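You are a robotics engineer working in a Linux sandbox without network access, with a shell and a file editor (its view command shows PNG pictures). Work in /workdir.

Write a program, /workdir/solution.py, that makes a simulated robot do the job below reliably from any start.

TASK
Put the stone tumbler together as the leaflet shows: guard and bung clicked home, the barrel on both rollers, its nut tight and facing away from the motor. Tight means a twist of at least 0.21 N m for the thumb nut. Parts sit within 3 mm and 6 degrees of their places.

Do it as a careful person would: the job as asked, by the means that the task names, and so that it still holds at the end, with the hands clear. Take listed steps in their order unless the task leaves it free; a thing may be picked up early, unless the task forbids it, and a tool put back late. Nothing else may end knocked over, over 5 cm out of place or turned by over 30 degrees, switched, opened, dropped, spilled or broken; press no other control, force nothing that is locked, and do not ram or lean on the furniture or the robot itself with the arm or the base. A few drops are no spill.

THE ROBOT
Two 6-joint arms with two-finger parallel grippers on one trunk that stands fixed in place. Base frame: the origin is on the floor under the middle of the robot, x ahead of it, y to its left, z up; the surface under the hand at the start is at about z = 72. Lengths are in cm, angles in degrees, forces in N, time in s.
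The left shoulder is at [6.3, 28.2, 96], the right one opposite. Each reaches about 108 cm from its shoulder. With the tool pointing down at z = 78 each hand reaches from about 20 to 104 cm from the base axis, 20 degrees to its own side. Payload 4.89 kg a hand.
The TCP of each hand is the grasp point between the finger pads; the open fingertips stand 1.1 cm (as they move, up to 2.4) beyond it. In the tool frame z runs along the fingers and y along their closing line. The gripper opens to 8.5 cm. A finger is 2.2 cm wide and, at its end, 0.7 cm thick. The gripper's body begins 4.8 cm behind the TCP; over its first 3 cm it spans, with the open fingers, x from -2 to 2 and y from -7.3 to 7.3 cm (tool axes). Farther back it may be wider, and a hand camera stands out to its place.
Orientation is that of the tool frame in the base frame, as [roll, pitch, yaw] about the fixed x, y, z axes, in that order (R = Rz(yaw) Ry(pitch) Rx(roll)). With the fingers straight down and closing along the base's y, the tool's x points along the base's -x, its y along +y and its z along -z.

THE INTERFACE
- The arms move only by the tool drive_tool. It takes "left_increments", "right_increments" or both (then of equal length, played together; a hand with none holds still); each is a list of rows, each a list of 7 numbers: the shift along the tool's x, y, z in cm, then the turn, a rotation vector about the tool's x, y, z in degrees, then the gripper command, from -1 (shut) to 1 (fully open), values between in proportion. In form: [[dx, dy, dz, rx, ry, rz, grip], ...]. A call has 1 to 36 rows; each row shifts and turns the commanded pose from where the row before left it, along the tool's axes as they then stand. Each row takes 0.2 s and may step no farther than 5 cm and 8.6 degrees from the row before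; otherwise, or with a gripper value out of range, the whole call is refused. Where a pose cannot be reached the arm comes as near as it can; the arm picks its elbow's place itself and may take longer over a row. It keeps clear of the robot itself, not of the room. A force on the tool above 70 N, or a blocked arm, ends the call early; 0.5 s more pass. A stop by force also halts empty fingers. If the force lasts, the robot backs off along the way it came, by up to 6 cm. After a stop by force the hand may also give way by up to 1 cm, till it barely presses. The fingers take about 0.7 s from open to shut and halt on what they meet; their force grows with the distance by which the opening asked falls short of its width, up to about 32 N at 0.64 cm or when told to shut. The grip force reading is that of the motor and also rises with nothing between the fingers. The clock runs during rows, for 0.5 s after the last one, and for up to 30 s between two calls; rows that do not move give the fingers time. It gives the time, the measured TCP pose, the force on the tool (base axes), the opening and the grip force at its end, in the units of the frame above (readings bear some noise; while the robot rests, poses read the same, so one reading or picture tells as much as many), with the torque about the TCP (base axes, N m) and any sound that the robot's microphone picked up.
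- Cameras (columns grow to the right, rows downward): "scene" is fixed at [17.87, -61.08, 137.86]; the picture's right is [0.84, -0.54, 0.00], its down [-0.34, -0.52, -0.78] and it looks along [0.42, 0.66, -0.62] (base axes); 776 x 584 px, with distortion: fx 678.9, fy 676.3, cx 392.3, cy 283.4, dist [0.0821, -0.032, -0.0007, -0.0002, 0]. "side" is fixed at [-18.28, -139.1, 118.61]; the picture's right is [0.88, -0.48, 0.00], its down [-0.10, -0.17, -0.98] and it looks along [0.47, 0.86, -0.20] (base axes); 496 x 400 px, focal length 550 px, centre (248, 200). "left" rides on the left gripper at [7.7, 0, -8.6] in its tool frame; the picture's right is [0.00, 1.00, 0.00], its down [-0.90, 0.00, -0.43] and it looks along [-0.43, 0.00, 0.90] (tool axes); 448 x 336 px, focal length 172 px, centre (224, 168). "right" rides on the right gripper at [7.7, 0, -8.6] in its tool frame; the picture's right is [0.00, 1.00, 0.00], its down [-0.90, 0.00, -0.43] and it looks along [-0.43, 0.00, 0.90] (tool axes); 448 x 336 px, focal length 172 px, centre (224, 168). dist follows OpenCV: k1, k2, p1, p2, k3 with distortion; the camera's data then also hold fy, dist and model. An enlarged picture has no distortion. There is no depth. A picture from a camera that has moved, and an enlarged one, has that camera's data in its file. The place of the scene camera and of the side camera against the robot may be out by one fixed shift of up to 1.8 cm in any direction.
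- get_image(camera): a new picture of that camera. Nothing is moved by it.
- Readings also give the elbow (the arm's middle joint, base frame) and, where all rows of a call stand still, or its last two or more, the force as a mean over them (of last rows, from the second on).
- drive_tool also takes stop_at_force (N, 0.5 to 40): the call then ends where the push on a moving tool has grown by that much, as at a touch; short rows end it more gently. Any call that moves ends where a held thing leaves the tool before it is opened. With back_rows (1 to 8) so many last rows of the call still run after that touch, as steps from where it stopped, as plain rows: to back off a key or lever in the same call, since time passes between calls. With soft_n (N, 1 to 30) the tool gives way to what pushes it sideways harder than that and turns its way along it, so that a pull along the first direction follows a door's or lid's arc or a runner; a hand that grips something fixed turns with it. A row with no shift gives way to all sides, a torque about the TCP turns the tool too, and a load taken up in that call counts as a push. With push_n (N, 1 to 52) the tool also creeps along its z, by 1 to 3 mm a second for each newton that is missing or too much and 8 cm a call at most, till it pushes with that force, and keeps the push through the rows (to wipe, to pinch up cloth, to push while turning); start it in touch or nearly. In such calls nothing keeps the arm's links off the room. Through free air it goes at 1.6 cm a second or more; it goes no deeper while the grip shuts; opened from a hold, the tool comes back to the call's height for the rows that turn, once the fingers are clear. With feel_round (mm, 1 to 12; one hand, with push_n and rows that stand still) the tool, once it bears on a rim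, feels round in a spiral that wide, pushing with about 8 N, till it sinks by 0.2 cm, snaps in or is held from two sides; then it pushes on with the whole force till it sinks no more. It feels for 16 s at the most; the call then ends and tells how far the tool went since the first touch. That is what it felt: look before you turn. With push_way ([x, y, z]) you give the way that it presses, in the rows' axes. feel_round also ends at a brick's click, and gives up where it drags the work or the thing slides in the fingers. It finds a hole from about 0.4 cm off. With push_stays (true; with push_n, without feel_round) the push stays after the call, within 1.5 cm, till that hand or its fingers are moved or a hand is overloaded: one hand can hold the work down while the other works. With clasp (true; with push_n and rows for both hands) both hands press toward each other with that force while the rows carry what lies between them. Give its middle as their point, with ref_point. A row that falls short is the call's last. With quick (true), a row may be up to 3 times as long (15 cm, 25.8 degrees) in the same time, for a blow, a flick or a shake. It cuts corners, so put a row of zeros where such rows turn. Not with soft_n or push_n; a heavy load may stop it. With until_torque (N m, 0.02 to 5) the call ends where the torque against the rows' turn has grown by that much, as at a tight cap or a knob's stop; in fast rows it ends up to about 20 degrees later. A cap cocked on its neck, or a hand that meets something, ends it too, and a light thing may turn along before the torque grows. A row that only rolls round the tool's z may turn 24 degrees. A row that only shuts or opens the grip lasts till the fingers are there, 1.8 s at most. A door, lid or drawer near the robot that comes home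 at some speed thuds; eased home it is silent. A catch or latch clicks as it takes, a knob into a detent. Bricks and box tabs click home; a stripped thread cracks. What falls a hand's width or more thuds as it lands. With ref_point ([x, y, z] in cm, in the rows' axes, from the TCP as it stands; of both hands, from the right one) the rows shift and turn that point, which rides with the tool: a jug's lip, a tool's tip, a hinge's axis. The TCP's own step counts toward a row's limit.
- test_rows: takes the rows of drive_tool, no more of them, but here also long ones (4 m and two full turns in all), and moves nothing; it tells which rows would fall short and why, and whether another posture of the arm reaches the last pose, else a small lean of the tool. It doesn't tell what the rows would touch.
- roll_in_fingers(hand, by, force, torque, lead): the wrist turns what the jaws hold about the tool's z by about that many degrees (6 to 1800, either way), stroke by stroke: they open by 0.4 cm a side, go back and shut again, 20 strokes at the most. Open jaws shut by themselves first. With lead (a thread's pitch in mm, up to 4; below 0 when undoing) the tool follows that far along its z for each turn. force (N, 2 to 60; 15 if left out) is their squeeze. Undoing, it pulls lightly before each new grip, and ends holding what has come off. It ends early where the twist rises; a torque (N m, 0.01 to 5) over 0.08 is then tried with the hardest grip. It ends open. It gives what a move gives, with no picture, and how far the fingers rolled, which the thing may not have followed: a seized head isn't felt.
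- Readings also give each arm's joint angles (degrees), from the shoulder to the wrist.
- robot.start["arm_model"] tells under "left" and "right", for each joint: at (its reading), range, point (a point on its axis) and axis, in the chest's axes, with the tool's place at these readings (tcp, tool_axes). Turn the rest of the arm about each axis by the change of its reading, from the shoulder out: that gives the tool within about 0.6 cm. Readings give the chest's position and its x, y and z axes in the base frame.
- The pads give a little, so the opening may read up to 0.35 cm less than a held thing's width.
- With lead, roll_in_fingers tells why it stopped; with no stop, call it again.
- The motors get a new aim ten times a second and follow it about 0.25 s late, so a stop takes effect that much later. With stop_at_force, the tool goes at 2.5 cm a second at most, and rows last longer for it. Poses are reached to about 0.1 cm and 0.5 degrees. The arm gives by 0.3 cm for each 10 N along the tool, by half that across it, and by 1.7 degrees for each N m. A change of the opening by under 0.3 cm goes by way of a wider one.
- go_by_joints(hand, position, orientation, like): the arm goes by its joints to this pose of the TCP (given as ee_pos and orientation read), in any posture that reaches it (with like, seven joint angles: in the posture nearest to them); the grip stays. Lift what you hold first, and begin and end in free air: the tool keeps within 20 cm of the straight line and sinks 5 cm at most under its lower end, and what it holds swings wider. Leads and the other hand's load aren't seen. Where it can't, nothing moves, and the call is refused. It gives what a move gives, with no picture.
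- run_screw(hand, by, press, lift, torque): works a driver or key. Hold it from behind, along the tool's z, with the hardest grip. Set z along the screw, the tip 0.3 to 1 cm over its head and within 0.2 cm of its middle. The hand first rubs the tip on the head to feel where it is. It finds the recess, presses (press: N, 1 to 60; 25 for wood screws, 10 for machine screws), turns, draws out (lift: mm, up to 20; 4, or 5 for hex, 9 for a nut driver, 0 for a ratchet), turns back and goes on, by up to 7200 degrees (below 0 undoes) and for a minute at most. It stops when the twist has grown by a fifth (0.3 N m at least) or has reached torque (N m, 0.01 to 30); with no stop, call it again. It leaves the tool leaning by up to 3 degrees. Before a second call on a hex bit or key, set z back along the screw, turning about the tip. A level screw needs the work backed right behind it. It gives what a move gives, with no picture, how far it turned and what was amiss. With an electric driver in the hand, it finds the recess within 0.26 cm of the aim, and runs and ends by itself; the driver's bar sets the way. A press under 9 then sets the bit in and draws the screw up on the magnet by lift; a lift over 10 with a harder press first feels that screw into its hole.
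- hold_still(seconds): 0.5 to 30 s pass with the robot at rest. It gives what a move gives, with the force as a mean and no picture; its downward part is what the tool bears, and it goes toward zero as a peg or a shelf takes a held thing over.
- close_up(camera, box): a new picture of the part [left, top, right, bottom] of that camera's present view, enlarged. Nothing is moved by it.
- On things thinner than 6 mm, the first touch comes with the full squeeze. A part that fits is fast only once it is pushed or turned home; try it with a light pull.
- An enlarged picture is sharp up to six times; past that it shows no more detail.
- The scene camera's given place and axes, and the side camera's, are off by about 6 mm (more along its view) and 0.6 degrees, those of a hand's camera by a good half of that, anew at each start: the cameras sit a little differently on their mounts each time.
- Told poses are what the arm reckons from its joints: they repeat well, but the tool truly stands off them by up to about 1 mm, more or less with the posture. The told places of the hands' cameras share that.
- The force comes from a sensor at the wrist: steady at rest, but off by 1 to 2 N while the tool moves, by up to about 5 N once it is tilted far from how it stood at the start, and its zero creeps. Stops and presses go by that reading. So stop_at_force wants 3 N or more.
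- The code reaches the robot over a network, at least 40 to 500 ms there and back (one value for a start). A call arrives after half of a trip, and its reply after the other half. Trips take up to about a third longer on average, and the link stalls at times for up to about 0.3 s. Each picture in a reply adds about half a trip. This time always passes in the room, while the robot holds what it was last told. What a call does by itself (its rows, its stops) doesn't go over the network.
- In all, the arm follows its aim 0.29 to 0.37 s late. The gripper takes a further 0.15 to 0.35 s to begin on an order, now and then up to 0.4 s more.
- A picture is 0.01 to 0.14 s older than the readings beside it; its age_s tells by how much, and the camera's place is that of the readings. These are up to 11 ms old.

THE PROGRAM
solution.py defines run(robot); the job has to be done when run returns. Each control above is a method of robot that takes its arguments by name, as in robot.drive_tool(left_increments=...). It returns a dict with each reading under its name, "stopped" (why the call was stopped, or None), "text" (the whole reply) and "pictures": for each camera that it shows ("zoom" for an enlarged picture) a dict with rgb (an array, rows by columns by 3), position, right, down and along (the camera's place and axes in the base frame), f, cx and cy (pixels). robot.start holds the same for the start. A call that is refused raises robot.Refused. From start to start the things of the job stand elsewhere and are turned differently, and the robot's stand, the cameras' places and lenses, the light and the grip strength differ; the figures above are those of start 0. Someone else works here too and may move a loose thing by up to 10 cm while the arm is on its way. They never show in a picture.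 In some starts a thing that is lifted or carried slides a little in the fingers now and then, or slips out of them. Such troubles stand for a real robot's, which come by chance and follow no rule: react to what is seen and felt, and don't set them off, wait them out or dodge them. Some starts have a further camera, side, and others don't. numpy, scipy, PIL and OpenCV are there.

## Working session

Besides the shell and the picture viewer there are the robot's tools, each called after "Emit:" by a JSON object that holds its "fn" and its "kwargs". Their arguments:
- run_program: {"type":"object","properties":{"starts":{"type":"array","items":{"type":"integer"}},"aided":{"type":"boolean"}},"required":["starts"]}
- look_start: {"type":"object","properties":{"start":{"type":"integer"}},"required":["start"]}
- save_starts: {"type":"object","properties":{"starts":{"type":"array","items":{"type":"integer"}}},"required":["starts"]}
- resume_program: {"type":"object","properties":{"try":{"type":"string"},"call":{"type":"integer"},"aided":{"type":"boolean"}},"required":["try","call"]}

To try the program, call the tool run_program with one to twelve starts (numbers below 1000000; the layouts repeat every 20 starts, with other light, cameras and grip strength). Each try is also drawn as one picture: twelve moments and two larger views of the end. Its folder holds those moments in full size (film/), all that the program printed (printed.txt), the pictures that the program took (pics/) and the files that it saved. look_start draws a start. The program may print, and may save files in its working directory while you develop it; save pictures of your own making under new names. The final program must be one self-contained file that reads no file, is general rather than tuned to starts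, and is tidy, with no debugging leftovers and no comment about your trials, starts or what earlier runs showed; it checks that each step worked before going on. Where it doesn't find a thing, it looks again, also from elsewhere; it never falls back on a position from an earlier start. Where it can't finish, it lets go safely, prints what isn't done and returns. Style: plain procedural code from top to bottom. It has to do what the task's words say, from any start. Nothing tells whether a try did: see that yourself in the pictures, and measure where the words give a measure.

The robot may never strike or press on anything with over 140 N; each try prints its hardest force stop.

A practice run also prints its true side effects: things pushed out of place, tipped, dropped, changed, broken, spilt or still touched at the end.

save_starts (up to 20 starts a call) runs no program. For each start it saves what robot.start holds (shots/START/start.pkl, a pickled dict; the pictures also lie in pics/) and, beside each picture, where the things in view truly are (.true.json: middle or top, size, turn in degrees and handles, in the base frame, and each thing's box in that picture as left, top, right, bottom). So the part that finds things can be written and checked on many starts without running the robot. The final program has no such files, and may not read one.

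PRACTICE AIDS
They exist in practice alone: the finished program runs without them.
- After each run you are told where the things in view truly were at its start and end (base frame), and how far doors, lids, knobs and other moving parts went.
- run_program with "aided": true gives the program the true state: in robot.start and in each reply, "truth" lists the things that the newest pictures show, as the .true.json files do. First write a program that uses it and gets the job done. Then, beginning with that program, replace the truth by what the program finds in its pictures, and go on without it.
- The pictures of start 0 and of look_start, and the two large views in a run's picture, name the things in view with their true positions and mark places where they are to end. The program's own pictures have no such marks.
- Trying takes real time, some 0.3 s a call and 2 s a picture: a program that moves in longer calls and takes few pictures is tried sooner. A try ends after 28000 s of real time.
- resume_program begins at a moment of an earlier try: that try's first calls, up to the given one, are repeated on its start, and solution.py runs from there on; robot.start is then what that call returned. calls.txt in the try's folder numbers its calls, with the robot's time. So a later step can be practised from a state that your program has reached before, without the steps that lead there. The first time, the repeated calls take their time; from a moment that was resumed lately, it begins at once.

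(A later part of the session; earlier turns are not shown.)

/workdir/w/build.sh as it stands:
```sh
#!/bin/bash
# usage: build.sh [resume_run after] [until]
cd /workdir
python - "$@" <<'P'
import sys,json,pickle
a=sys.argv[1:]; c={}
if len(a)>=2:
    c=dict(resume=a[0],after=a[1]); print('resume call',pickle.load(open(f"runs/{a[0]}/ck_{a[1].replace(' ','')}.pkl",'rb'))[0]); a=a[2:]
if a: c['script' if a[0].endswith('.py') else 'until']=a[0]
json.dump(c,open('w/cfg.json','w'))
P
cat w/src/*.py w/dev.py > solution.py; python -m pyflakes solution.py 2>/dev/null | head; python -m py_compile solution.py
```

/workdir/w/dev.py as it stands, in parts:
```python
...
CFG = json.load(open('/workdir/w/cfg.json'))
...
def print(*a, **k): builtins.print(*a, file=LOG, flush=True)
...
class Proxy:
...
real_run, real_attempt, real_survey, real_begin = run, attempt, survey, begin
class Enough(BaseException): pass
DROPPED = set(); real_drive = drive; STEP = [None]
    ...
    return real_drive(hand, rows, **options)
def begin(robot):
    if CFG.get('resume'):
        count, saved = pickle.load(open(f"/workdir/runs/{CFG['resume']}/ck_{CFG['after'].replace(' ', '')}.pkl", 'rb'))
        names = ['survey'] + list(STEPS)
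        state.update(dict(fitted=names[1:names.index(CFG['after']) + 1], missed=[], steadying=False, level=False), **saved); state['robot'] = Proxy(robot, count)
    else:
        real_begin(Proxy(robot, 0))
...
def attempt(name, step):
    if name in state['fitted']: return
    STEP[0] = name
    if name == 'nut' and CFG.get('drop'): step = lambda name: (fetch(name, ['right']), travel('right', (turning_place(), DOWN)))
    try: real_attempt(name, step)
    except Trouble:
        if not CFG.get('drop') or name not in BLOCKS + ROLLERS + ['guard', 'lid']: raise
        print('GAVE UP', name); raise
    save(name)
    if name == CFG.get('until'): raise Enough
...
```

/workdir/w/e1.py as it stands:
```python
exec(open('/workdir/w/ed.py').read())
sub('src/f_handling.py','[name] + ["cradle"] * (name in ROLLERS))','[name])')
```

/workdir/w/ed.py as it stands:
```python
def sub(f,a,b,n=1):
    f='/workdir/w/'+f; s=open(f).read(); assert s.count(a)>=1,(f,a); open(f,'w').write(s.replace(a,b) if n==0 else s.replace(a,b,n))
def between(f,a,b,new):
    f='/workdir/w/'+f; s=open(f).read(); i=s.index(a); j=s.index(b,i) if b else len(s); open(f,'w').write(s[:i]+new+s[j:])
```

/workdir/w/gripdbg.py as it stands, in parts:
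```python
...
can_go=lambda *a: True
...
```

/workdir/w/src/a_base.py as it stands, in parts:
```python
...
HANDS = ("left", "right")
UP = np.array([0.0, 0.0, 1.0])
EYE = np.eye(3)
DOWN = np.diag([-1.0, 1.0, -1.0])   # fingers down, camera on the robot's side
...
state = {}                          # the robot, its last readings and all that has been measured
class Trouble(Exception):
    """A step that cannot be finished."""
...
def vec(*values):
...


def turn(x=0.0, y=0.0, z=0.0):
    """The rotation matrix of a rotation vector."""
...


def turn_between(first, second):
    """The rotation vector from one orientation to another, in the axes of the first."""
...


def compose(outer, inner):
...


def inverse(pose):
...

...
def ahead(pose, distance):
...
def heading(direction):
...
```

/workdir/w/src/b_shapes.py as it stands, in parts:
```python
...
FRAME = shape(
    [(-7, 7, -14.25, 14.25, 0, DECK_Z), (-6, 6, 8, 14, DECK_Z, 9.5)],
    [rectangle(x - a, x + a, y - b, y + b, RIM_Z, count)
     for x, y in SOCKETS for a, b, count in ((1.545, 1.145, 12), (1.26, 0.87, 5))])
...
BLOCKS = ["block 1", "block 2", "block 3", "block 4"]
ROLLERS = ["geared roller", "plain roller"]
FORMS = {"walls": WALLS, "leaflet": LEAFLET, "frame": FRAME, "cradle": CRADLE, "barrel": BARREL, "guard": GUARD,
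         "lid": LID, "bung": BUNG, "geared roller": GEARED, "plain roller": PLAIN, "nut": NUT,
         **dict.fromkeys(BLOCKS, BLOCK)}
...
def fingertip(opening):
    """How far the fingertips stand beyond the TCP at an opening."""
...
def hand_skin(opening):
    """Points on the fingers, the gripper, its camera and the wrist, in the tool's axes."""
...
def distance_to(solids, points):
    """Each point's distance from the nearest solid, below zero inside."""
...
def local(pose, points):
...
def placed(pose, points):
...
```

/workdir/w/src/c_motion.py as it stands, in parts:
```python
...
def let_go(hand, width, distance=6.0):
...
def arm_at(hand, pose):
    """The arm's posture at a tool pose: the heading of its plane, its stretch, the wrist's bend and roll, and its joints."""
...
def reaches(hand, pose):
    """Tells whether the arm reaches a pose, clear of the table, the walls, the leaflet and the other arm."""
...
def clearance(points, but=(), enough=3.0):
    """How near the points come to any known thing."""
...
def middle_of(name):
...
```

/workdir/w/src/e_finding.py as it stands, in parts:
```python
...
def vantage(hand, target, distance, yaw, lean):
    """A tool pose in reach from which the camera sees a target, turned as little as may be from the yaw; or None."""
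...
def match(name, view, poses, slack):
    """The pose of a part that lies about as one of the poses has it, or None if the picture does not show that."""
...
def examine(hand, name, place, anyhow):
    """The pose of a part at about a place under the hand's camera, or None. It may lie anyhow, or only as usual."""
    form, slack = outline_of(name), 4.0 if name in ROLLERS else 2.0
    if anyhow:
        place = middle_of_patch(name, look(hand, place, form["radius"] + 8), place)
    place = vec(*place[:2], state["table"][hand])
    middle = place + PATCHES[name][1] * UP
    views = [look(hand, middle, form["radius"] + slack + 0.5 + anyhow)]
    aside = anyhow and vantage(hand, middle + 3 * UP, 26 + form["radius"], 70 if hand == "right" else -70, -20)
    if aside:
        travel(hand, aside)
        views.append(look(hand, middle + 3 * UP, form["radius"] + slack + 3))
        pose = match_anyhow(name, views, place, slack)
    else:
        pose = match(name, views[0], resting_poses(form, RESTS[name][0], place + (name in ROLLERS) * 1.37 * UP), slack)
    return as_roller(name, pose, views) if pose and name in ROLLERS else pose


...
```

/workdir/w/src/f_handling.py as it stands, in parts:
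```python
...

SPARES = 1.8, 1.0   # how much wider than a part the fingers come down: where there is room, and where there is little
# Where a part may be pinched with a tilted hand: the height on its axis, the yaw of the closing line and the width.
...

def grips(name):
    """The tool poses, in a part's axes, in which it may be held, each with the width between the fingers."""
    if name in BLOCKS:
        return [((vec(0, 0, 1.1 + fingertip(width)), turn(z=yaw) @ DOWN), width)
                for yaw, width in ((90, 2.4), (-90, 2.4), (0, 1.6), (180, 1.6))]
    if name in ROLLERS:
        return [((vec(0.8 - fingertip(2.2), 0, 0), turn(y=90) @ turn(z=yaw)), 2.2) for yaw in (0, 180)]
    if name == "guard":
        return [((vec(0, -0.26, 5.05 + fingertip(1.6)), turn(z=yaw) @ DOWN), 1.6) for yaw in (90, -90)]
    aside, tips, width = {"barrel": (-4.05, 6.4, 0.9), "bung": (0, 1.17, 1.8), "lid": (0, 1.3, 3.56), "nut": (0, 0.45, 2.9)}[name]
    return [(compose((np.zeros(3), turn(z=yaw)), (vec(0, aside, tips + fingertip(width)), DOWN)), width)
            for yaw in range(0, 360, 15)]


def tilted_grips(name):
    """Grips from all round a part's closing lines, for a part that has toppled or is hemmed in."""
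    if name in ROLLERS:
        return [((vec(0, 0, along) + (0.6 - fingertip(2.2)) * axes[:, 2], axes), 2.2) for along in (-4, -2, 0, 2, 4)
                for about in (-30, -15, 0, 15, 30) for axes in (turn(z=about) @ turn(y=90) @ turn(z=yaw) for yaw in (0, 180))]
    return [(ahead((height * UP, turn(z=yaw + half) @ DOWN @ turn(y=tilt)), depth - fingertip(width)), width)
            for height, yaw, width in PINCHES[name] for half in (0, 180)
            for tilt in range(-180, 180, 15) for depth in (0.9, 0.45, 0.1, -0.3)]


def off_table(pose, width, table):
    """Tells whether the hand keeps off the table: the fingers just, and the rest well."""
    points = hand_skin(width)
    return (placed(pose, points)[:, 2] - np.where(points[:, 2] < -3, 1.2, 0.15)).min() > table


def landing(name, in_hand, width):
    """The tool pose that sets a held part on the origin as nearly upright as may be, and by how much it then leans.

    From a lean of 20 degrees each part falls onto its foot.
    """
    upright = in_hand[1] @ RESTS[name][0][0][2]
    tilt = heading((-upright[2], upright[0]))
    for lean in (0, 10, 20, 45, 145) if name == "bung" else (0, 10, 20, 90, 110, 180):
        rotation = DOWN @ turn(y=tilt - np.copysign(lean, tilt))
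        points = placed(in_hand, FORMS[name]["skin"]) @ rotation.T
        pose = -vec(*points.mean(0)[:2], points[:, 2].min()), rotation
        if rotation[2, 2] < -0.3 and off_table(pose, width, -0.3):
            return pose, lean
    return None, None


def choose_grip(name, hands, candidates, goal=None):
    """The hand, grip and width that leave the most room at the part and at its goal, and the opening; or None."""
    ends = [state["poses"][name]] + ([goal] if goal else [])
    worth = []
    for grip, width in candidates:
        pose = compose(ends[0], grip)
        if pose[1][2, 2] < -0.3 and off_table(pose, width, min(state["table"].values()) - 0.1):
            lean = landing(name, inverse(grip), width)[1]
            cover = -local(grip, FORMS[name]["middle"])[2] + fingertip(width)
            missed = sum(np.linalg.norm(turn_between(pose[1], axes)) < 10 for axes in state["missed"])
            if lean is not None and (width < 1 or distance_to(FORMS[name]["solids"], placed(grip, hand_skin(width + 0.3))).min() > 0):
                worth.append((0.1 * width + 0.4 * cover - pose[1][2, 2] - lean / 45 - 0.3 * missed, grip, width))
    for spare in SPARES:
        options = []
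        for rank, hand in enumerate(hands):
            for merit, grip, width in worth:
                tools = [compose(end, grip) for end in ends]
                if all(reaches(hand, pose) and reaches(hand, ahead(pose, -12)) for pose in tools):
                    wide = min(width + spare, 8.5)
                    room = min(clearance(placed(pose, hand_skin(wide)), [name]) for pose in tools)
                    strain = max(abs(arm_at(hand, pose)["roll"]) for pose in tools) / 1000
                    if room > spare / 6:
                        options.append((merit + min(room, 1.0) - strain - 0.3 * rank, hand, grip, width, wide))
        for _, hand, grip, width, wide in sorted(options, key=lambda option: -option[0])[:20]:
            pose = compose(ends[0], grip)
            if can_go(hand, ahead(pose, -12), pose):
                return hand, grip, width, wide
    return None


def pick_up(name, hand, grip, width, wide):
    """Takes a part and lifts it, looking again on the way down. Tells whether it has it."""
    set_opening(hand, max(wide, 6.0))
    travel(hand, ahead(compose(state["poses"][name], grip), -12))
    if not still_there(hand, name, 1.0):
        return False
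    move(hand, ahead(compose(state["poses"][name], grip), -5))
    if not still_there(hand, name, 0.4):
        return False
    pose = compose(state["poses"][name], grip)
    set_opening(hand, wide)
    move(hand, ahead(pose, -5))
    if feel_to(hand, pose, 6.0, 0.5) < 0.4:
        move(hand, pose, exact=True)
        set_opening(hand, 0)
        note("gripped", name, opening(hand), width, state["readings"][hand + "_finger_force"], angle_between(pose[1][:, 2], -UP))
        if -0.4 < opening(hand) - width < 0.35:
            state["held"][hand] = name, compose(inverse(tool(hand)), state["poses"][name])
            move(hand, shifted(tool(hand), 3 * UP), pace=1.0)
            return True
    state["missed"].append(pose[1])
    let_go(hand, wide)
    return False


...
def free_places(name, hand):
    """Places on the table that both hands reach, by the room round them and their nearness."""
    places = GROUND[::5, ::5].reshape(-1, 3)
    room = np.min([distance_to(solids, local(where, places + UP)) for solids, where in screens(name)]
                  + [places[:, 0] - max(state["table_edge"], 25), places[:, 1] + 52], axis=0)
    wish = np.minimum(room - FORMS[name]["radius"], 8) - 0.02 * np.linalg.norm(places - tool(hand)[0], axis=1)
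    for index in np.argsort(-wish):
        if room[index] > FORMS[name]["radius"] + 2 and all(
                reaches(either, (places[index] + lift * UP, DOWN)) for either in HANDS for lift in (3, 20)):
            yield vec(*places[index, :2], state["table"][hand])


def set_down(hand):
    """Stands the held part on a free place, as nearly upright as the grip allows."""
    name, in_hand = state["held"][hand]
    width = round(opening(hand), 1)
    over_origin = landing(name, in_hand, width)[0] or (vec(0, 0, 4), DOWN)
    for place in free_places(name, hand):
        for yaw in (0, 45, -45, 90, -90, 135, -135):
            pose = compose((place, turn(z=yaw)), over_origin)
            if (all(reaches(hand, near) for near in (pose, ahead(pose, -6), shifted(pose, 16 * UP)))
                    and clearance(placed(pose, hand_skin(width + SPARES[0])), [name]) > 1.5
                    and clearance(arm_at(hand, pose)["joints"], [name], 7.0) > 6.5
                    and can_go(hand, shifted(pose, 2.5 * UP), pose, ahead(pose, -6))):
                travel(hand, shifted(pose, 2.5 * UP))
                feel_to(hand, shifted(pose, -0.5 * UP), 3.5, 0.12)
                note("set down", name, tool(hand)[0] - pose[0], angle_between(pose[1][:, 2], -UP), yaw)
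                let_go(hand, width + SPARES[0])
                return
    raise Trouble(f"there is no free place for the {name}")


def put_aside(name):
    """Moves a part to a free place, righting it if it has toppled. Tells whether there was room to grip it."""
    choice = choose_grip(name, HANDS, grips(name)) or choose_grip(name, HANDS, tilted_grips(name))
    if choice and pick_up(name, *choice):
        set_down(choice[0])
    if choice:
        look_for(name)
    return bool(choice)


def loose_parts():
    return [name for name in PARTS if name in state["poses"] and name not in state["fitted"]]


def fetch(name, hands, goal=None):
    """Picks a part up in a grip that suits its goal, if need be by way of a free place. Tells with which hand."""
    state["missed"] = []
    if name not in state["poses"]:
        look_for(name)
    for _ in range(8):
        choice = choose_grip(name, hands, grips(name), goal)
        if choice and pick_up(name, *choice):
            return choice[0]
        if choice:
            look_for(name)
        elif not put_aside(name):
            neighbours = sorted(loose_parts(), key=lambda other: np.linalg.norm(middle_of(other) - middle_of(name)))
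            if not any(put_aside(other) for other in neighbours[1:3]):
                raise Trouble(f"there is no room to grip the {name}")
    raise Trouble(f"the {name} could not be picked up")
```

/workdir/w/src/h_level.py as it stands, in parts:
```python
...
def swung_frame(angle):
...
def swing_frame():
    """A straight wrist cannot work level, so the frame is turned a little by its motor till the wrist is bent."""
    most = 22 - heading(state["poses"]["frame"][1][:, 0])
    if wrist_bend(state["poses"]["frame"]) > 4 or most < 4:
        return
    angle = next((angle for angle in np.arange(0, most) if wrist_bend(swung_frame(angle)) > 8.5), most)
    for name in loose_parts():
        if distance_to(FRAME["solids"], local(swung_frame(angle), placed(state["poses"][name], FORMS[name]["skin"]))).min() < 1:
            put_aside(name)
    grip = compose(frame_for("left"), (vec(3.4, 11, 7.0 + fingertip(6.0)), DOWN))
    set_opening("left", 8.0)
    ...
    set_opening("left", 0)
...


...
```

```bash
cd /workdir; cat > /tmp/e.py <<'P'
exec(open('/workdir/w/ed.py').read())
between('src/f_handling.py','SPARES =','def grips(','''# How much wider than a part the fingers come down, and the room that they then want: at ease, with care, and squeezing in.
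SPARES = (1.8, 0.3), (1.0, 0.17), (0.7, -0.25)
# Where a part may be pinched with a tilted hand: the height on its axis, axes whose y is the closing line, and the width.
PINCHES = {"barrel": [(10.3, EYE, 7.78)], "bung": [(0.95, EYE, 7.76)], "lid": [(2.4, EYE, 3.56)],
           "nut": [(1.4, EYE, 2.9), (0.6, EYE, 2.9)], "guard": [(3.5, turn(z=90), 6.2), (4.4, EYE, 2.9)],
           **dict.fromkeys(BLOCKS, [(1.6, turn(z=90), 2.4), (1.6, EYE, 1.6), (1.325, turn(x=90), 2.65)]),
           **dict.fromkeys(ROLLERS, [(along, turn(z=about), 2.2 if abs(along) < 6 else 0.8)
                                     for along in (-7.8, -5, 0, 5, 7.8) for about in (-24, 0, 24)])}


''')
between('src/f_handling.py','def tilted_grips(','def off_table(','''def tilted_grips(name):
    """Grips from all round a part's closing lines, for a part that has toppled or is hemmed in."""
    return [(ahead((height * UP, axes @ turn(z=half) @ DOWN @ turn(y=tilt)), depth - fingertip(width)), width)
            for height, axes, width in PINCHES[name] for half in (0, 180)
            for tilt in range(-180, 180, 15) for depth in (0.9, 0.45, 0.1, -0.3) if depth > 0.2 or name not in ROLLERS]


''')
sub('src/f_handling.py','''    tilt = heading((-upright[2], upright[0]))
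    for lean in (0, 10, 20, 45, 145) if name == "bung" else (0, 10, 20, 90, 110, 180):
''','''    tilt = heading((-upright[2], upright[0]))
    leans = (0, 10, 20, 45, 145) if name == "bung" else (0, 10, 20, 90, 110, 180)
    if abs(upright[1]) > 0.7:
        tilt, leans = 90, [90]
    for lean in leans:
''')
between('src/f_handling.py','def choose_grip(','def pick_up(','''def choose_grip(name, hands, candidates, spares, goal=None):
    """The hand, grip and width that leave the most room at the part and at its goal, and the opening; or None."""
    ends = [state["poses"][name]] + ([goal] if goal else [])
    options = []
    for grip, width in candidates:
        tools = [compose(end, grip) for end in ends]
        if tools[0][1][2, 2] > -0.3 or not off_table(tools[0], width, min(state["table"].values()) - 0.1):
            continue
        lean = landing(name, inverse(grip), width)[1]
        if lean is None or width > 1 and distance_to(FORMS[name]["solids"], placed(grip, hand_skin(width + 0.3))).min() < 0:
            continue
        aside, _, out = local(grip, FORMS[name]["middle"])
        missed = sum(np.linalg.norm(turn_between(tools[0][1], axes)) < 10 for axes in state["missed"])
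        merit = 0.1 * width + 0.4 * (fingertip(width) - out) - 0.04 * abs(aside) - tools[0][1][2, 2] - lean / 45 - 0.3 * missed
        for rank, hand in enumerate(hands):
            if all(reaches(hand, pose) and reaches(hand, ahead(pose, -12)) for pose in tools):
                strain = max(abs(arm_at(hand, pose)["roll"]) for pose in tools) / 1000
                options.append((merit - strain - 0.3 * rank, hand, grip, width, tools))
    for spare, wanted in spares:
        roomy = []
        for merit, hand, grip, width, tools in options:
            wide = min(width + spare, 8.5)
            room = min(clearance(placed(pose, hand_skin(wide)), [name]) for pose in tools)
            if room > wanted:
                roomy.append((merit + min(room, 1.0) * (1 if room > 0.1 else 4), hand, grip, width, wide))
        for _, hand, grip, width, wide in sorted(roomy, key=lambda option: -option[0])[:20]:
            pose = compose(ends[0], grip)
            if can_go(hand, ahead(pose, -12), pose):
                return hand, grip, width, wide
    return None


''')
sub('src/f_handling.py','''        if room[index] > FORMS[name]["radius"] + 2 and all(''','''        if room[index] > min(FORMS[name]["radius"], 5) + 2 and all(''')
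sub('src/f_handling.py','''    over_origin = landing(name, in_hand, width)[0] or (vec(0, 0, 4), DOWN)
''','''    over_origin = landing(name, in_hand, width)[0] or (vec(0, 0, 4), DOWN)
    points = np.vstack([hand_skin(width + 1.8), placed(in_hand, FORMS[name]["skin"])])
''')
sub('src/f_handling.py','clearance(placed(pose, hand_skin(width + SPARES[0])), [name]) > 1.5','clearance(placed(pose, points), [name]) > 1.5')
sub('src/f_handling.py','let_go(hand, width + SPARES[0])','let_go(hand, width + 1.8)')
sub('src/f_handling.py','''choose_grip(name, HANDS, grips(name)) or choose_grip(name, HANDS, tilted_grips(name))''','''choose_grip(name, HANDS, grips(name), SPARES[:2]) or choose_grip(name, HANDS, tilted_grips(name), SPARES)''')
sub('src/f_handling.py','choose_grip(name, hands, grips(name), goal)','choose_grip(name, hands, grips(name), SPARES[:2], goal)')
between('src/f_handling.py','def loose_parts(','def fetch(','''def loose_parts_by(form, pose, within):
    """The loose parts that lie within a distance of a shape, the nearest first."""
    gaps = {name: distance_to(form["solids"], local(pose, placed(state["poses"][name], FORMS[name]["skin"]))).min()
            for name in PARTS if name in state["poses"] and name not in state["fitted"]}
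    return [name for name in sorted(gaps, key=gaps.get) if gaps[name] < within]


''')
sub('src/f_handling.py','''            neighbours = sorted(loose_parts(), key=lambda other: np.linalg.norm(middle_of(other) - middle_of(name)))
            if not any(put_aside(other) for other in neighbours[1:3]):
''','''            if not any(put_aside(other) for other in loose_parts_by(FORMS[name], state["poses"][name], 7) if other != name):
''')
sub('src/h_level.py','''    for name in loose_parts():
        if distance_to(FRAME["solids"], local(swung_frame(angle), placed(state["poses"][name], FORMS[name]["skin"]))).min() < 1:
            put_aside(name)
''','''    for name in loose_parts_by(FRAME, swung_frame(angle), 1):
        put_aside(name)
''')
sub('src/e_finding.py','''    aside = anyhow and vantage(hand, middle + 3 * UP, 26 + form["radius"], 70 if hand == "right" else -70, -20)
''','''    behind_motor = local(state["poses"]["frame"], place)[1] > 11
    aside = anyhow and vantage(hand, middle + 3 * UP, 26 + form["radius"], -70 if behind_motor else 70, -20)
''')
sub('dev.py','''def begin(robot):
''','''def begin(robot):
    for run_, after, call, name in CFG.get('redo', []):
        if abs(float(open(f'/workdir/runs/{run_}/calls.txt').read().split('\\n')[call - 1 + HEAD(run_)].split()[1]) - robot.start['clock']) < .3:
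            CFG.update(resume=run_, after=after, until=name, call=call); print('REDO', run_, name)
''')
sub('dev.py','''state['robot'] = Proxy(robot, count)
''','''state['robot'] = Proxy(robot, CFG.get('call', count))
        if 'call' in CFG: state.update(readings=robot.start, parked=set(), held={}, grip={h: robot.start[h + '_grip_width'] / 4.25 - 1 for h in HANDS}, **CFG.get('set', {}))
''')
sub('dev.py','''class Enough''','''HEAD = lambda r: int(not open(f'/workdir/runs/{r}/calls.txt').read().startswith('1 '))
class Enough''')
sub('dev.py','''    try: real_attempt(name, step)
''','''    if 'call' in CFG and name == CFG['until']:
        def step(name, real=step, first=[]):
            if not first: first.append(1); raise Trouble('redo')
            real(name)
    try: real_attempt(name, step)
''')
P
python /tmp/e.py; head -2 runs/031_start70/calls.txt; sed -i 's/^    load(run,tag).*/    load(run,tag); import time; t=time.time(); c=choose_grip(name,HANDS,tilted_grips(name),SPARES); print(run,c and (c[0],c[1][0],c[2:],angle_between(compose(state["poses"][name],c[1])[1][:,2],-UP)),time.time()-t); why(name,tilted_grips(name))/' w/gripdbg.py; python w/gripdbg.py
```

```text
1 3.8 s drive_tool
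2 6.9 s drive_tool
031_start71 ('left', array([0.   , 2.698, 1.325]), (2.65, 4.45), np.float64(2.0916025003586236e-13)) 0.29166364669799805
block 1 {'n': 576, 'down': 144, 'table': 56, 'land': 56, 'self': 56, 'reach': 50} [(np.float64(0.29), 'leaflet'), (np.float64(0.45), 'leaflet'), (np.float64(0.63), 'leaflet')]
031_start72 ('left', array([-1.581, -0.704, -6.801]), (0.8, 2.6), np.float64(37.437590090495064)) 0.9632740020751953
geared roller {'n': 1440, 'down': 540, 'table': 388, 'land': 388, 'self': 386, 'reach': 228} [(np.float64(0.65), 'plain roller'), (np.float64(0.86), 'plain roller'), (np.float64(1.02), 'plain roller')]
031_start73 ('left', array([-1.906,  0.   ,  4.489]), (2.2, 4.0), np.float64(15.000000000000082)) 0.42893266677856445
plain roller {'n': 1440, 'down': 540, 'table': 68, 'land': 68, 'self': 68, 'reach': 62} [(np.float64(0.56), 'cradle'), (np.float64(0.88), 'frame'), (np.float64(1.35), 'cradle')]
```

```bash
cd /workdir; w/build.sh; echo '{"redo":[["031_start70","survey",127,"block 1"],["031_start71","survey",123,"block 1"],["031_start72","block 4",487,"geared roller"],["031_start73","geared roller",604,"plain roller"]]}' > w/cfg.json
```

```text
(no output)
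```

Emit:
{"fn": "resume_program", "kwargs": {"try": "031_start70", "call": 127, "aided": true}}

```text
start 70: the program ran to its end; ended at 250 s after 15 calls; force stops 0; side effects: none; picture: runs/032_start70/film.png
truly, at the start (base frame, cm): bearing block middle [66.6, -2.2, 73.4], turned -173.0 degrees; bearing block middle [30.2, -15.4, 73.4], turned -74.0 degrees; bearing block middle [68.3, 6.5, 73.4], turned 132.0 degrees; bearing block middle [49.8, -31.0, 73.4], turned 7.0 degrees; geared roller middle [52.4, 26.4, 74.5], turned -93.0 degrees; plain roller middle [53.1, 19.9, 74.5], turned -93.0 degrees; tumbler barrel middle [70.0, -44.0, 77.0], turned 90.0 degrees; barrel lid middle [39.0, -36.2, 73.2], turned 79.0 degrees; gear guard middle [40.8, 6.6, 75.3], turned -141.0 degrees; rubber bung middle [39.1, -6.3, 73.7], turned 165.0 degrees; thumb nut middle [56.8, -30.5, 72.8], turned 143.0 degrees; roller cradle middle [53.3, 23.2, 73.2], turned -93.0 degrees; tumbler frame middle [56.5, 1.3, 76.7], turned -90.0 degrees; leaflet middle [82.3, -9.0, 85.3], turned -88.0 degrees
truly, at the end (base frame, cm): bearing block middle [58.8, 7.0, 76.5], turned 76.0 degrees; bearing block middle [30.2, -15.4, 73.4], turned -74.0 degrees; bearing block middle [68.3, 6.5, 73.4], turned 132.0 degrees; bearing block middle [49.8, -31.0, 73.4], turned 7.0 degrees; geared roller middle [52.4, 26.4, 74.5], turned -93.0 degrees; plain roller middle [53.1, 19.9, 74.5], turned -93.0 degrees; tumbler barrel middle [70.0, -44.0, 77.0], turned 90.0 degrees; barrel lid middle [39.0, -36.2, 73.2], turned 79.0 degrees; gear guard middle [40.8, 6.6, 75.3], turned -141.0 degrees; rubber bung middle [39.1, -6.3, 73.7], turned 165.0 degrees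; thumb nut middle [56.8, -30.5, 72.8], turned 143.0 degrees; marble sample middle [39.0, -65.0, 72.8], turned -86.0 degrees; marble sample middle [46.5, -65.0, 72.8], turned -95.0 degrees; roller cradle middle [53.3, 23.2, 73.2], turned -93.0 degrees; sample mailer left inner wall middle [29.5, -73.3, 72.1], turned to 0.0 degrees (shut 90.0, open 0.0); marble sample middle [54.0, -65.0, 72.8], turned -87.0 degrees
truly, parts that move: sample mailer left inner wall turns from 90 (shut) to 0 (open) degrees: 0 at the start, 0 to 0 on the way, 0 at the end
NOT DONE 135 calls 131 s
```

Emit:
{"fn": "resume_program", "kwargs": {"try": "031_start71", "call": 123, "aided": true}}

```text
start 71: the program ran to its end; ended at 241 s after 15 calls; force stops 0; side effects: none; picture: runs/033_start71/film.png
truly, at the start (base frame, cm): bearing block middle [73.1, 0.7, 73.4], turned 167.0 degrees; bearing block middle [72.7, 10.3, 73.4], turned 43.0 degrees; bearing block middle [46.1, 11.8, 73.4], turned 152.0 degrees; bearing block middle [42.1, -17.8, 73.4], turned -134.0 degrees; geared roller middle [57.8, 30.3, 74.5], turned -97.0 degrees; plain roller middle [58.1, 23.8, 74.5], turned -97.0 degrees; tumbler barrel middle [43.4, -0.9, 77.0], turned -34.0 degrees; barrel lid middle [61.7, -32.0, 73.2], turned 9.0 degrees; gear guard middle [75.4, 33.6, 75.3], turned 82.0 degrees; rubber bung middle [85.4, -30.7, 73.7], turned 47.0 degrees; thumb nut middle [52.8, -18.4, 72.8], turned 179.0 degrees; roller cradle middle [58.5, 27.1, 73.2], turned -97.0 degrees; tumbler frame middle [61.5, 1.3, 76.7], turned -90.0 degrees; leaflet middle [86.8, 0.3, 85.3], turned -90.0 degrees
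truly, at the end (base frame, cm): bearing block middle [74.2, 8.2, 72.8], turned -48.0 degrees; bearing block middle [72.5, 10.5, 73.4], turned 38.0 degrees; bearing block middle [46.1, 11.8, 73.4], turned 152.0 degrees; bearing block middle [42.1, -17.8, 73.4], turned -134.0 degrees; geared roller middle [57.8, 30.3, 74.5], turned -97.0 degrees; plain roller middle [58.1, 23.8, 74.5], turned -97.0 degrees; tumbler barrel middle [43.4, -0.9, 77.0], turned -34.0 degrees; barrel lid middle [61.7, -32.0, 73.2], turned 9.0 degrees; gear guard middle [75.4, 33.6, 75.3], turned 82.0 degrees; rubber bung middle [85.4, -30.7, 73.7], turned 47.0 degrees; thumb nut middle [52.8, -18.4, 72.8], turned 179.0 degrees; marble sample middle [44.0, -65.0, 72.8], turned -86.0 degrees; marble sample middle [51.5, -65.0, 72.8], turned -95.0 degrees; sample mailer left inner wall middle [34.5, -73.3, 72.1], turned to 0.0 degrees (shut 90.0, open 0.0); roller cradle middle [58.5, 27.1, 73.2], turned -97.0 degrees; sample mailer left wall top middle [34.5, -76.5, 72.1], turned to 0.0 degrees (shut 90.0, open 0.0)
truly, parts that move: sample mailer left inner wall turns from 90 (shut) to 0 (open) degrees: 0 at the start, 0 to 0 on the way, 0 at the end; sample mailer left wall top turns from 90 (shut) to 0 (open) degrees: 0 at the start, 0 to 0 on the way, 0 at the end
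NOT DONE 131 calls 132 s
```

```bash
cd /workdir; for d in $(ls -d runs/03[23]_*); do echo "=== $d"; grep -vE "^\[[0-9]+\]   second|options|match|frame" $d/log.txt | cut -c1-190 | head -32; done
```

```text
=== runs/032_start70
REDO 031_start70 block 1
While fitting the block 1: redo.
[128]      FRAME [56.5, 1.3, 76.7] -90.0
[128]      TRUTH block 1  off [1.8  8.72 0.02] at [68.3, 6.5, 73.4] yaw 132.0 tilt 0 (believed 0)
While fitting the block 1: 1.0070588235294116 is not a number from -1 to 1.
While fitting the block 1: 1.0070588235294116 is not a number from -1 to 1.
While fitting the block 1: 1.0070588235294116 is not a number from -1 to 1.
While fitting the block 1: 1.0070588235294116 is not a number from -1 to 1.
Stopped: the block 1 could not be fitted. Not fitted: block 1, block 2, block 3, block 4, geared roller, plain roller, guard, barrel, bung, lid, nut.
While withdrawing: 1.0070588235294116 is not a number from -1 to 1.
While withdrawing: 1.0070588235294116 is not a number from -1 to 1.
While withdrawing: 1.0070588235294116 is not a number from -1 to 1.
=== runs/033_start71
REDO 031_start71 block 1
While fitting the block 1: redo.
[124]      FRAME [61.5, 1.3, 76.7] -90.0
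[124]      TRUTH block 1  off [ 1.17  7.4  -0.53] at [74.2, 8.2, 72.8] yaw -48.0 tilt 90 (believed 0)
While fitting the block 1: 1.0070588235294116 is not a number from -1 to 1.
While fitting the block 1: 1.0070588235294116 is not a number from -1 to 1.
While fitting the block 1: 1.0070588235294116 is not a number from -1 to 1.
While fitting the block 1: 1.0070588235294116 is not a number from -1 to 1.
Stopped: the block 1 could not be fitted. Not fitted: block 1, block 2, block 3, block 4, geared roller, plain roller, guard, barrel, bung, lid, nut.
While withdrawing: 1.0070588235294116 is not a number from -1 to 1.
While withdrawing: 1.0070588235294116 is not a number from -1 to 1.
While withdrawing: 1.0070588235294116 is not a number from -1 to 1.
```

```bash
cd /workdir; sed -i "s|grip={h: robot.start\[h + '_grip_width'\] / 4.25 - 1 for|grip={h: min(1, robot.start[h + '_grip_width'] / 4.25 - 1) for|" w/dev.py; cp w/cfg.json /tmp/cfg.json; w/build.sh; cp /tmp/cfg.json w/cfg.json
```

```text
(no output)
```

Emit:
{"fn": "resume_program", "kwargs": {"try": "031_start70", "call": 127, "aided": true}}

```text
start 70: the program ran to its end; ended at 1048 s after 304 calls; force stops 0; side effects: none; picture: runs/034_start70/film.png
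truly, at the start (base frame, cm): bearing block middle [66.6, -2.2, 73.4], turned -173.0 degrees; bearing block middle [30.2, -15.4, 73.4], turned -74.0 degrees; bearing block middle [68.3, 6.5, 73.4], turned 132.0 degrees; bearing block middle [49.8, -31.0, 73.4], turned 7.0 degrees; geared roller middle [52.4, 26.4, 74.5], turned -93.0 degrees; plain roller middle [53.1, 19.9, 74.5], turned -93.0 degrees; tumbler barrel middle [70.0, -44.0, 77.0], turned 90.0 degrees; barrel lid middle [39.0, -36.2, 73.2], turned 79.0 degrees; gear guard middle [40.8, 6.6, 75.3], turned -141.0 degrees; rubber bung middle [39.1, -6.3, 73.7], turned 165.0 degrees; thumb nut middle [56.8, -30.5, 72.8], turned 143.0 degrees; roller cradle middle [53.3, 23.2, 73.2], turned -93.0 degrees; tumbler frame middle [56.5, 1.3, 76.7], turned -90.0 degrees; leaflet middle [82.3, -9.0, 85.3], turned -88.0 degrees
truly, at the end (base frame, cm): bearing block middle [58.8, 7.0, 76.5], turned 76.0 degrees; bearing block middle [30.2, -15.4, 73.4], turned -74.0 degrees; bearing block middle [68.3, 6.5, 73.4], turned 132.0 degrees; bearing block middle [49.8, -31.0, 73.4], turned 7.0 degrees; geared roller middle [52.4, 26.4, 74.5], turned -93.0 degrees; plain roller middle [53.1, 19.9, 74.5], turned -93.0 degrees; tumbler barrel middle [70.0, -44.0, 77.0], turned 90.0 degrees; barrel lid middle [39.0, -36.2, 73.2], turned 79.0 degrees; gear guard middle [40.8, 6.6, 75.3], turned -141.0 degrees; rubber bung middle [39.1, -6.3, 73.7], turned 165.0 degrees; thumb nut middle [56.8, -30.5, 72.8], turned 143.0 degrees; marble sample middle [39.0, -65.0, 72.8], turned -86.0 degrees; marble sample middle [46.5, -65.0, 72.8], turned -95.0 degrees; roller cradle middle [53.3, 23.2, 73.2], turned -93.0 degrees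; sample mailer left inner wall middle [29.5, -73.3, 72.1], turned to 0.0 degrees (shut 90.0, open 0.0); marble sample middle [54.0, -65.0, 72.8], turned -87.0 degrees
truly, parts that move: sample mailer left inner wall turns from 90 (shut) to 0 (open) degrees: 0 at the start, 0 to 0 on the way, 0 at the end; sample mailer left wall top turns from 90 (shut) to 0 (open) degrees: 0 at the start, 0 to 0 on the way, 0 at the end
NOT DONE 431 calls 882 s
```

Emit:
{"fn": "resume_program", "kwargs": {"try": "031_start71", "call": 123, "aided": true}}

```text
start 71: the program ran to its end; ended at 462 s after 126 calls; force stops 0; side effects: none; picture: runs/035_start71/film.png
truly, at the start (base frame, cm): bearing block middle [73.1, 0.7, 73.4], turned 167.0 degrees; bearing block middle [72.7, 10.3, 73.4], turned 43.0 degrees; bearing block middle [46.1, 11.8, 73.4], turned 152.0 degrees; bearing block middle [42.1, -17.8, 73.4], turned -134.0 degrees; geared roller middle [57.8, 30.3, 74.5], turned -97.0 degrees; plain roller middle [58.1, 23.8, 74.5], turned -97.0 degrees; tumbler barrel middle [43.4, -0.9, 77.0], turned -34.0 degrees; barrel lid middle [61.7, -32.0, 73.2], turned 9.0 degrees; gear guard middle [75.4, 33.6, 75.3], turned 82.0 degrees; rubber bung middle [85.4, -30.7, 73.7], turned 47.0 degrees; thumb nut middle [52.8, -18.4, 72.8], turned 179.0 degrees; roller cradle middle [58.5, 27.1, 73.2], turned -97.0 degrees; tumbler frame middle [61.5, 1.3, 76.7], turned -90.0 degrees; leaflet middle [86.8, 0.3, 85.3], turned -90.0 degrees
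truly, at the end (base frame, cm): bearing block middle [64.7, 4.5, 77.0], turned 90.0 degrees; bearing block middle [72.5, 10.5, 73.4], turned 38.0 degrees; bearing block middle [46.1, 11.8, 73.4], turned 152.0 degrees; bearing block middle [42.1, -17.8, 73.4], turned -134.0 degrees; geared roller middle [57.8, 30.3, 74.5], turned -97.0 degrees; plain roller middle [58.1, 23.8, 74.5], turned -97.0 degrees; tumbler barrel middle [43.4, -0.9, 77.0], turned -34.0 degrees; barrel lid middle [61.7, -32.0, 73.2], turned 9.0 degrees; gear guard middle [75.4, 33.6, 75.3], turned 82.0 degrees; rubber bung middle [85.4, -30.7, 73.7], turned 47.0 degrees; thumb nut middle [52.8, -18.4, 72.8], turned 179.0 degrees; tumbler frame middle [61.5, 1.2, 76.7], turned -90.0 degrees; leaflet middle [86.8, 0.3, 85.3], turned -90.0 degrees; roller cradle middle [58.5, 27.1, 73.2], turned -97.0 degrees; marble sample middle [44.0, -65.0, 72.8], turned -86.0 degrees; marble sample middle [51.5, -65.0, 72.8], turned -95.0 degrees
truly, parts that move: sample mailer left inner wall turns from 90 (shut) to 0 (open) degrees: 0 at the start, 0 to 0 on the way, 0 at the end; sample mailer left wall top turns from 90 (shut) to 0 (open) degrees: 0 at the start, 0 to 0 on the way, 0 at the end
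NOT DONE 249 calls 227 s
```

```bash
cd /workdir; for d in $(ls -d runs/03[45]_*); do echo "=== $d"; grep -vE "^\[[0-9]+\]   second|options|match|frame" $d/log.txt | cut -c1-170 | head -30; done
```

```text
=== runs/034_start70
REDO 031_start70 block 1
While fitting the block 1: redo.
[128]      FRAME [56.5, 1.3, 76.7] -90.0
[128]      TRUTH block 1  off [1.8  8.72 0.02] at [68.3, 6.5, 73.4] yaw 132.0 tilt 0 (believed 0)
[145] anyhow block 1 [58.8   7.14 76.47] 103.94 [0.32 0.23 0.28 0.32 0.35 0.28 0.31 0.33 0.35 0.32 0.25 0.3  0.39 0.5  0.5  0.62 0.39 0.22 0.3  0.53 0.44 0.3  0.43 0.24]
[152] anyhow block 1 [53.65  4.92 75.13] 119.65 [0.23 0.21 0.36 0.43 0.3  0.42 0.29 0.39 0.37 0.5  0.46 0.39 0.3  0.22 0.28 0.29 0.49 0.45 0.25 0.22 0.25 0.24 0.36 0.5 ]
[160] anyhow block 1 [ 53.27 -10.69  75.71] 72.50 [0.31 0.35 0.33 0.41 0.22 0.24 0.31 0.35 0.34 0.45 0.28 0.26 0.39 0.55 0.43 0.49 0.53 0.46 0.33 0.51 0.38 0.5  0.37 0.17
[168] anyhow block 1 [53.21  4.8  75.47] 79.71 [0.28 0.41 0.3  0.43 0.31 0.43 0.29 0.5  0.46 0.47 0.42 0.39 0.45 0.62 0.39 0.63 0.5  0.39 0.33 0.59 0.43 0.58 0.46 0.47]
[175] anyhow block 1 [58.73  6.95 76.6 ] 104.19 [0.24 0.35 0.26 0.38 0.28 0.19 0.29 0.36 0.38 0.37 0.28 0.22 0.31 0.55 0.47 0.7  0.7  0.2  0.37 0.51 0.39 0.48 0.49 0.34]
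[182] anyhow block 1 [58.75  6.95 76.6 ] 104.70 [0.23 0.37 0.25 0.32 0.35 0.34 0.3  0.5  0.47 0.47 0.34 0.25 0.29 0.59 0.44 0.68 0.68 0.36 0.28 0.39 0.33 0.39 0.4  0.48]
[209] anyhow block 1 [58.83  7.14 76.5 ] 103.28 [0.29 0.38 0.3  0.3  0.3  0.25 0.28 0.34 0.26 0.32 0.27 0.26 0.36 0.38 0.48 0.58 0.59 0.3  0.38 0.42 0.41 0.24 0.29 0.26]
[216] anyhow block 1 [53.16  4.5  75.78] 78.53 [0.23 0.44 0.39 0.42 0.3  0.43 0.25 0.39 0.41 0.48 0.44 0.35 0.21 0.39 0.49 0.62 0.46 0.36 0.23 0.61 0.49 0.47 0.41 0.4 ]
[223] anyhow block 1 [58.76  6.96 76.59] 104.98 [0.32 0.35 0.51 0.42 0.28 0.23 0.27 0.46 0.36 0.48 0.46 0.45 0.31 0.56 0.47 0.6  0.68 0.39 0.28 0.42 0.42 0.48 0.32 0.22]
[231] anyhow block 1 [ 53.18 -10.25  76.34] 90.00 [0.32 0.4  0.37 0.42 0.27 0.32 0.26 0.35 0.42 0.51 0.47 0.27 0.39 0.56 0.51 0.48 0.42 0.43 0.37 0.48 0.45 0.51 0.45 0.43
[238] anyhow block 1 [ 59.55 -10.27  76.34] 90.00 [0.32 0.38 0.37 0.41 0.32 0.14 0.32 0.42 0.44 0.51 0.47 0.19 0.42 0.51 0.5  0.56 0.48 0.16 0.38 0.47 0.44 0.54 0.45 0.12
While fitting the block 1: the block 1 is not to be seen.
[271] anyhow block 1 [58.75  6.9  76.65] 103.65 [0.27 0.41 0.26 0.41 0.27 0.19 0.29 0.37 0.31 0.31 0.31 0.3  0.32 0.37 0.36 0.72 0.56 0.33 0.4  0.36 0.39 0.56 0.29 0.29]
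[278] anyhow block 1 [53.08  4.38 76.15] 78.58 [0.22 0.41 0.44 0.42 0.35 0.37 0.24 0.4  0.42 0.46 0.4  0.33 0.19 0.43 0.48 0.62 0.46 0.36 0.21 0.53 0.48 0.47 0.41 0.33]
[285] anyhow block 1 [58.76  6.97 76.56] 104.37 [0.31 0.37 0.47 0.42 0.29 0.23 0.26 0.45 0.42 0.39 0.45 0.43 0.35 0.55 0.49 0.6  0.68 0.38 0.37 0.45 0.45 0.49 0.42 0.25]
[293] anyhow block 1 [ 59.55 -10.28  76.34] 90.00 [0.33 0.37 0.35 0.4  0.28 0.14 0.35 0.35 0.35 0.47 0.38 0.22 0.42 0.5  0.48 0.51 0.4  0.15 0.27 0.41 0.44 0.53 0.37 0.22
[300] anyhow block 1 [ 53.2  -10.26  76.34] 90.00 [0.32 0.37 0.4  0.39 0.3  0.29 0.3  0.31 0.38 0.52 0.33 0.28 0.36 0.54 0.55 0.62 0.43 0.42 0.36 0.46 0.47 0.53 0.37 0.38
[308] anyhow block 1 [63.52  1.68 78.88] 85.79 [0.09 0.24 0.12 0.23 0.28 0.26 0.05 0.25 0.12 0.26 0.26 0.2  0.11 0.43 0.15 0.42 0.43 0.32 0.12 0.42 0.15 0.2  0.21 0.24]
While fitting the block 1: the block 1 is not to be seen.
[341] anyhow block 1 [58.85  7.16 76.44] 103.88 [0.23 0.24 0.3  0.26 0.26 0.36 0.24 0.33 0.33 0.32 0.24 0.28 0.3  0.35 0.48 0.6  0.6  0.22 0.41 0.43 0.39 0.56 0.3  0.28]
[348] anyhow block 1 [58.75  6.98 76.58] 104.75 [0.31 0.32 0.22 0.26 0.29 0.26 0.31 0.43 0.4  0.41 0.47 0.44 0.31 0.53 0.48 0.56 0.64 0.41 0.34 0.44 0.45 0.33 0.4  0.21]
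[355] anyhow block 1 [53.12  4.46 75.87] 78.71 [0.24 0.42 0.45 0.45 0.32 0.43 0.2  0.46 0.37 0.56 0.49 0.28 0.32 0.6  0.53 0.63 0.51 0.35 0.27 0.51 0.48 0.55 0.44 0.27]
[363] anyhow block 1 [ 53.24 -10.43  75.65] 149.67 [0.3  0.4  0.31 0.41 0.26 0.27 0.26 0.41 0.44 0.49 0.46 0.31 0.35 0.52 0.45 0.51 0.43 0.44 0.37 0.45 0.36 0.53 0.46 0.4
[370] anyhow block 1 [ 59.54 -10.29  76.34] 90.00 [0.34 0.34 0.36 0.39 0.26 0.14 0.32 0.4  0.4  0.47 0.48 0.2  0.4  0.49 0.47 0.53 0.42 0.16 0.38 0.47 0.43 0.5  0.46 0.23
While fitting the block 1: the block 1 is not to be seen.
[401] anyhow block 1 [58.81  7.08 76.49] 102.18 [0.25 0.4  0.3  0.32 0.29 0.28 0.3  0.37 0.3  0.32 0.31 0.29 0.37 0.38 0.44 0.55 0.54 0.32 0.39 0.49 0.44 0.29 0.45 0.26]
=== runs/035_start71
REDO 031_start71 block 1
While fitting the block 1: redo.
[124]      FRAME [61.5, 1.3, 76.7] -90.0
[124]      TRUTH block 1  off [ 1.17  7.4  -0.53] at [74.2, 8.2, 72.8] yaw -48.0 tilt 90 (believed 0)
[141] anyhow block 1 [74.14  8.24 72.73] 91.83 [0.26 0.31 0.31 0.84 0.93 0.93 0.27 0.42 0.5  0.32 0.39 0.32]
[143]      TRUTH block 1  off [ 0.06 -0.04  0.07] at [74.2, 8.2, 72.8] yaw -48.0 tilt 90 (believed 92)
[158] gripped block 1 2.40 2.40 26.70 13.17
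[162] set down block 1 [ 0.05 -0.03 -0.07] 15.33 0
[175] anyhow block 1 [35.84 16.02 72.83] 90.00 [0.38 0.35 0.3  0.89 0.89 0.89 0.37 0.49 0.5  0.43 0.38 0.43]
[192] gripped block 1 2.40 2.40 26.50 15.00
[197] set down block 1 [ 0.11 -0.02  0.06] 65.50 45
[198]      TRUTH block 1  off [ 0.01  0.04 -0.12] at [38.1, -32.0, 73.4] yaw -135.0 tilt 0 (believed 10)
[212] anyhow block 1 [ 38.13 -31.98  73.33] 0.00 [0.92 0.89 0.89 0.29 0.35 0.35 0.42 0.55 0.55 0.72 0.7  0.69]
[213]      TRUTH block 1  off [-0.03 -0.02  0.07] at [38.1, -32.0, 73.4] yaw -135.0 tilt 0 (believed 0)
[230] gripped block 1 2.40 2.40 27.10 0.00
[235] held block 1 [0.12 0.03 0.  ] [ 0.03 -0.02 -0.03] 0.79
[241] lowered [ 0.01 -0.02 -0.  ]
[249] seat block 1 [-0.01  0.01 -0.  ] [0.1  0.07 0.12] 0.95
== block 1 done at call 249, clock 461.6 real 227
```

```bash
cd /workdir; cat runs/026_*/log.txt runs/028_*/log.txt runs/03[01]_*/log.txt | grep -E "^\[[0-9]+\] (match|held|seat|sight|barrel from above|frame|frame located) " | python -c "
import sys,re,collections,numpy as np
D=collections.defaultdict(list)
for l in sys.stdin:
    k=re.sub(r' \d$','',re.match(r'\[\d+\] ([a-z0-9 ]+?) \[',l).group(1)); D[k].append(float(l.split()[-1]))
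for k,v in sorted(D.items()):
    v=np.sort(v); print(f'{k:22s} n={len(v):3d} med={np.median(v):.2f} low:',v[v>.35][:12], 'n<.35',(v<=.35).sum())
"
```

```text
barrel from above      n= 46 med=0.94 low: [0.73 0.74 0.89 0.89 0.9  0.91 0.91 0.91 0.92 0.92 0.92 0.92] n<.35 0
frame                  n=232 med=0.96 low: [0.47 0.5  0.56 0.65 0.67 0.7  0.7  0.7  0.72 0.72 0.73 0.73] n<.35 0
frame located          n= 80 med=0.80 low: [0.52 0.54 0.57 0.57 0.6  0.61 0.62 0.64 0.71 0.72 0.72 0.72] n<.35 0
held barrel            n= 11 med=0.94 low: [0.84 0.89 0.9  0.91 0.92 0.94 0.94 0.97 0.97 0.97 0.99] n<.35 0
held block             n= 58 med=0.86 low: [0.75 0.76 0.77 0.79 0.79 0.79 0.79 0.79 0.8  0.8  0.81 0.81] n<.35 0
held bung              n= 10 med=0.95 low: [0.91 0.92 0.94 0.94 0.95 0.95 0.96 0.96 0.97 0.98] n<.35 0
held geared roller     n= 13 med=0.84 low: [0.73 0.78 0.78 0.8  0.81 0.83 0.84 0.84 0.84 0.85 0.85 0.86] n<.35 0
held guard             n= 11 med=0.81 low: [0.68 0.7  0.71 0.79 0.79 0.81 0.81 0.82 0.82 0.86 0.9 ] n<.35 0
held lid               n= 10 med=0.88 low: [0.8  0.83 0.83 0.87 0.87 0.88 0.88 0.9  0.9  0.91] n<.35 0
held nut               n= 10 med=0.84 low: [0.82 0.83 0.83 0.84 0.84 0.84 0.85 0.85 0.86 0.89] n<.35 0
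held plain roller      n= 11 med=0.85 low: [0.81 0.81 0.81 0.83 0.84 0.85 0.86 0.88 0.88 0.89 0.89] n<.35 0
match barrel           n= 80 med=0.93 low: [0.7  0.71 0.75 0.78 0.84 0.88 0.88 0.88 0.88 0.88 0.88 0.89] n<.35 1
match block            n=338 med=0.96 low: [0.68 0.71 0.75 0.75 0.75 0.76 0.76 0.76 0.76 0.77 0.77 0.77] n<.35 5
match bung             n= 62 med=0.91 low: [0.82 0.82 0.85 0.85 0.86 0.87 0.87 0.87 0.87 0.88 0.88 0.88] n<.35 0
match geared roller    n= 92 med=0.78 low: [0.64 0.66 0.66 0.66 0.66 0.68 0.68 0.68 0.69 0.7  0.7  0.7 ] n<.35 0
match guard            n=205 med=0.87 low: [0.53 0.69 0.69 0.69 0.69 0.7  0.71 0.71 0.71 0.71 0.71 0.72] n<.35 1
match lid              n= 48 med=0.91 low: [0.8  0.81 0.83 0.83 0.84 0.85 0.86 0.87 0.87 0.87 0.88 0.88] n<.35 1
match nut              n= 71 med=0.82 low: [0.64 0.64 0.66 0.67 0.67 0.68 0.68 0.68 0.7  0.72 0.72 0.72] n<.35 1
match plain roller     n= 58 med=0.79 low: [0.7  0.71 0.71 0.71 0.71 0.71 0.72 0.72 0.72 0.72 0.72 0.72] n<.35 0
seat block             n= 58 med=0.93 low: [0.78 0.81 0.83 0.83 0.86 0.87 0.88 0.88 0.89 0.89 0.89 0.9 ] n<.35 0
seat geared roller     n= 13 med=0.78 low: [0.67 0.67 0.7  0.71 0.75 0.78 0.78 0.79 0.81 0.82 0.83 0.84] n<.35 0
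seat guard             n= 11 med=0.88 low: [0.83 0.85 0.85 0.88 0.88 0.88 0.88 0.89 0.89 0.89 0.93] n<.35 0
seat plain roller      n= 11 med=0.83 low: [0.8  0.81 0.82 0.82 0.83 0.83 0.84 0.84 0.85 0.85 0.88] n<.35 0
sight barrel           n= 21 med=0.93 low: [0.74 0.87 0.9  0.9  0.91 0.92 0.92 0.92 0.93 0.93 0.93 0.94] n<.35 0
sight bung             n= 10 med=0.91 low: [0.87 0.88 0.9  0.91 0.91 0.91 0.91 0.94 0.95 0.96] n<.35 0
sight lid              n= 10 med=0.94 low: [0.91 0.92 0.93 0.93 0.94 0.94 0.95 0.95 0.96 0.96] n<.35 0
sight nut              n= 10 med=0.92 low: [0.83 0.87 0.89 0.91 0.92 0.92 0.93 0.94 0.95 0.96] n<.35 0
```

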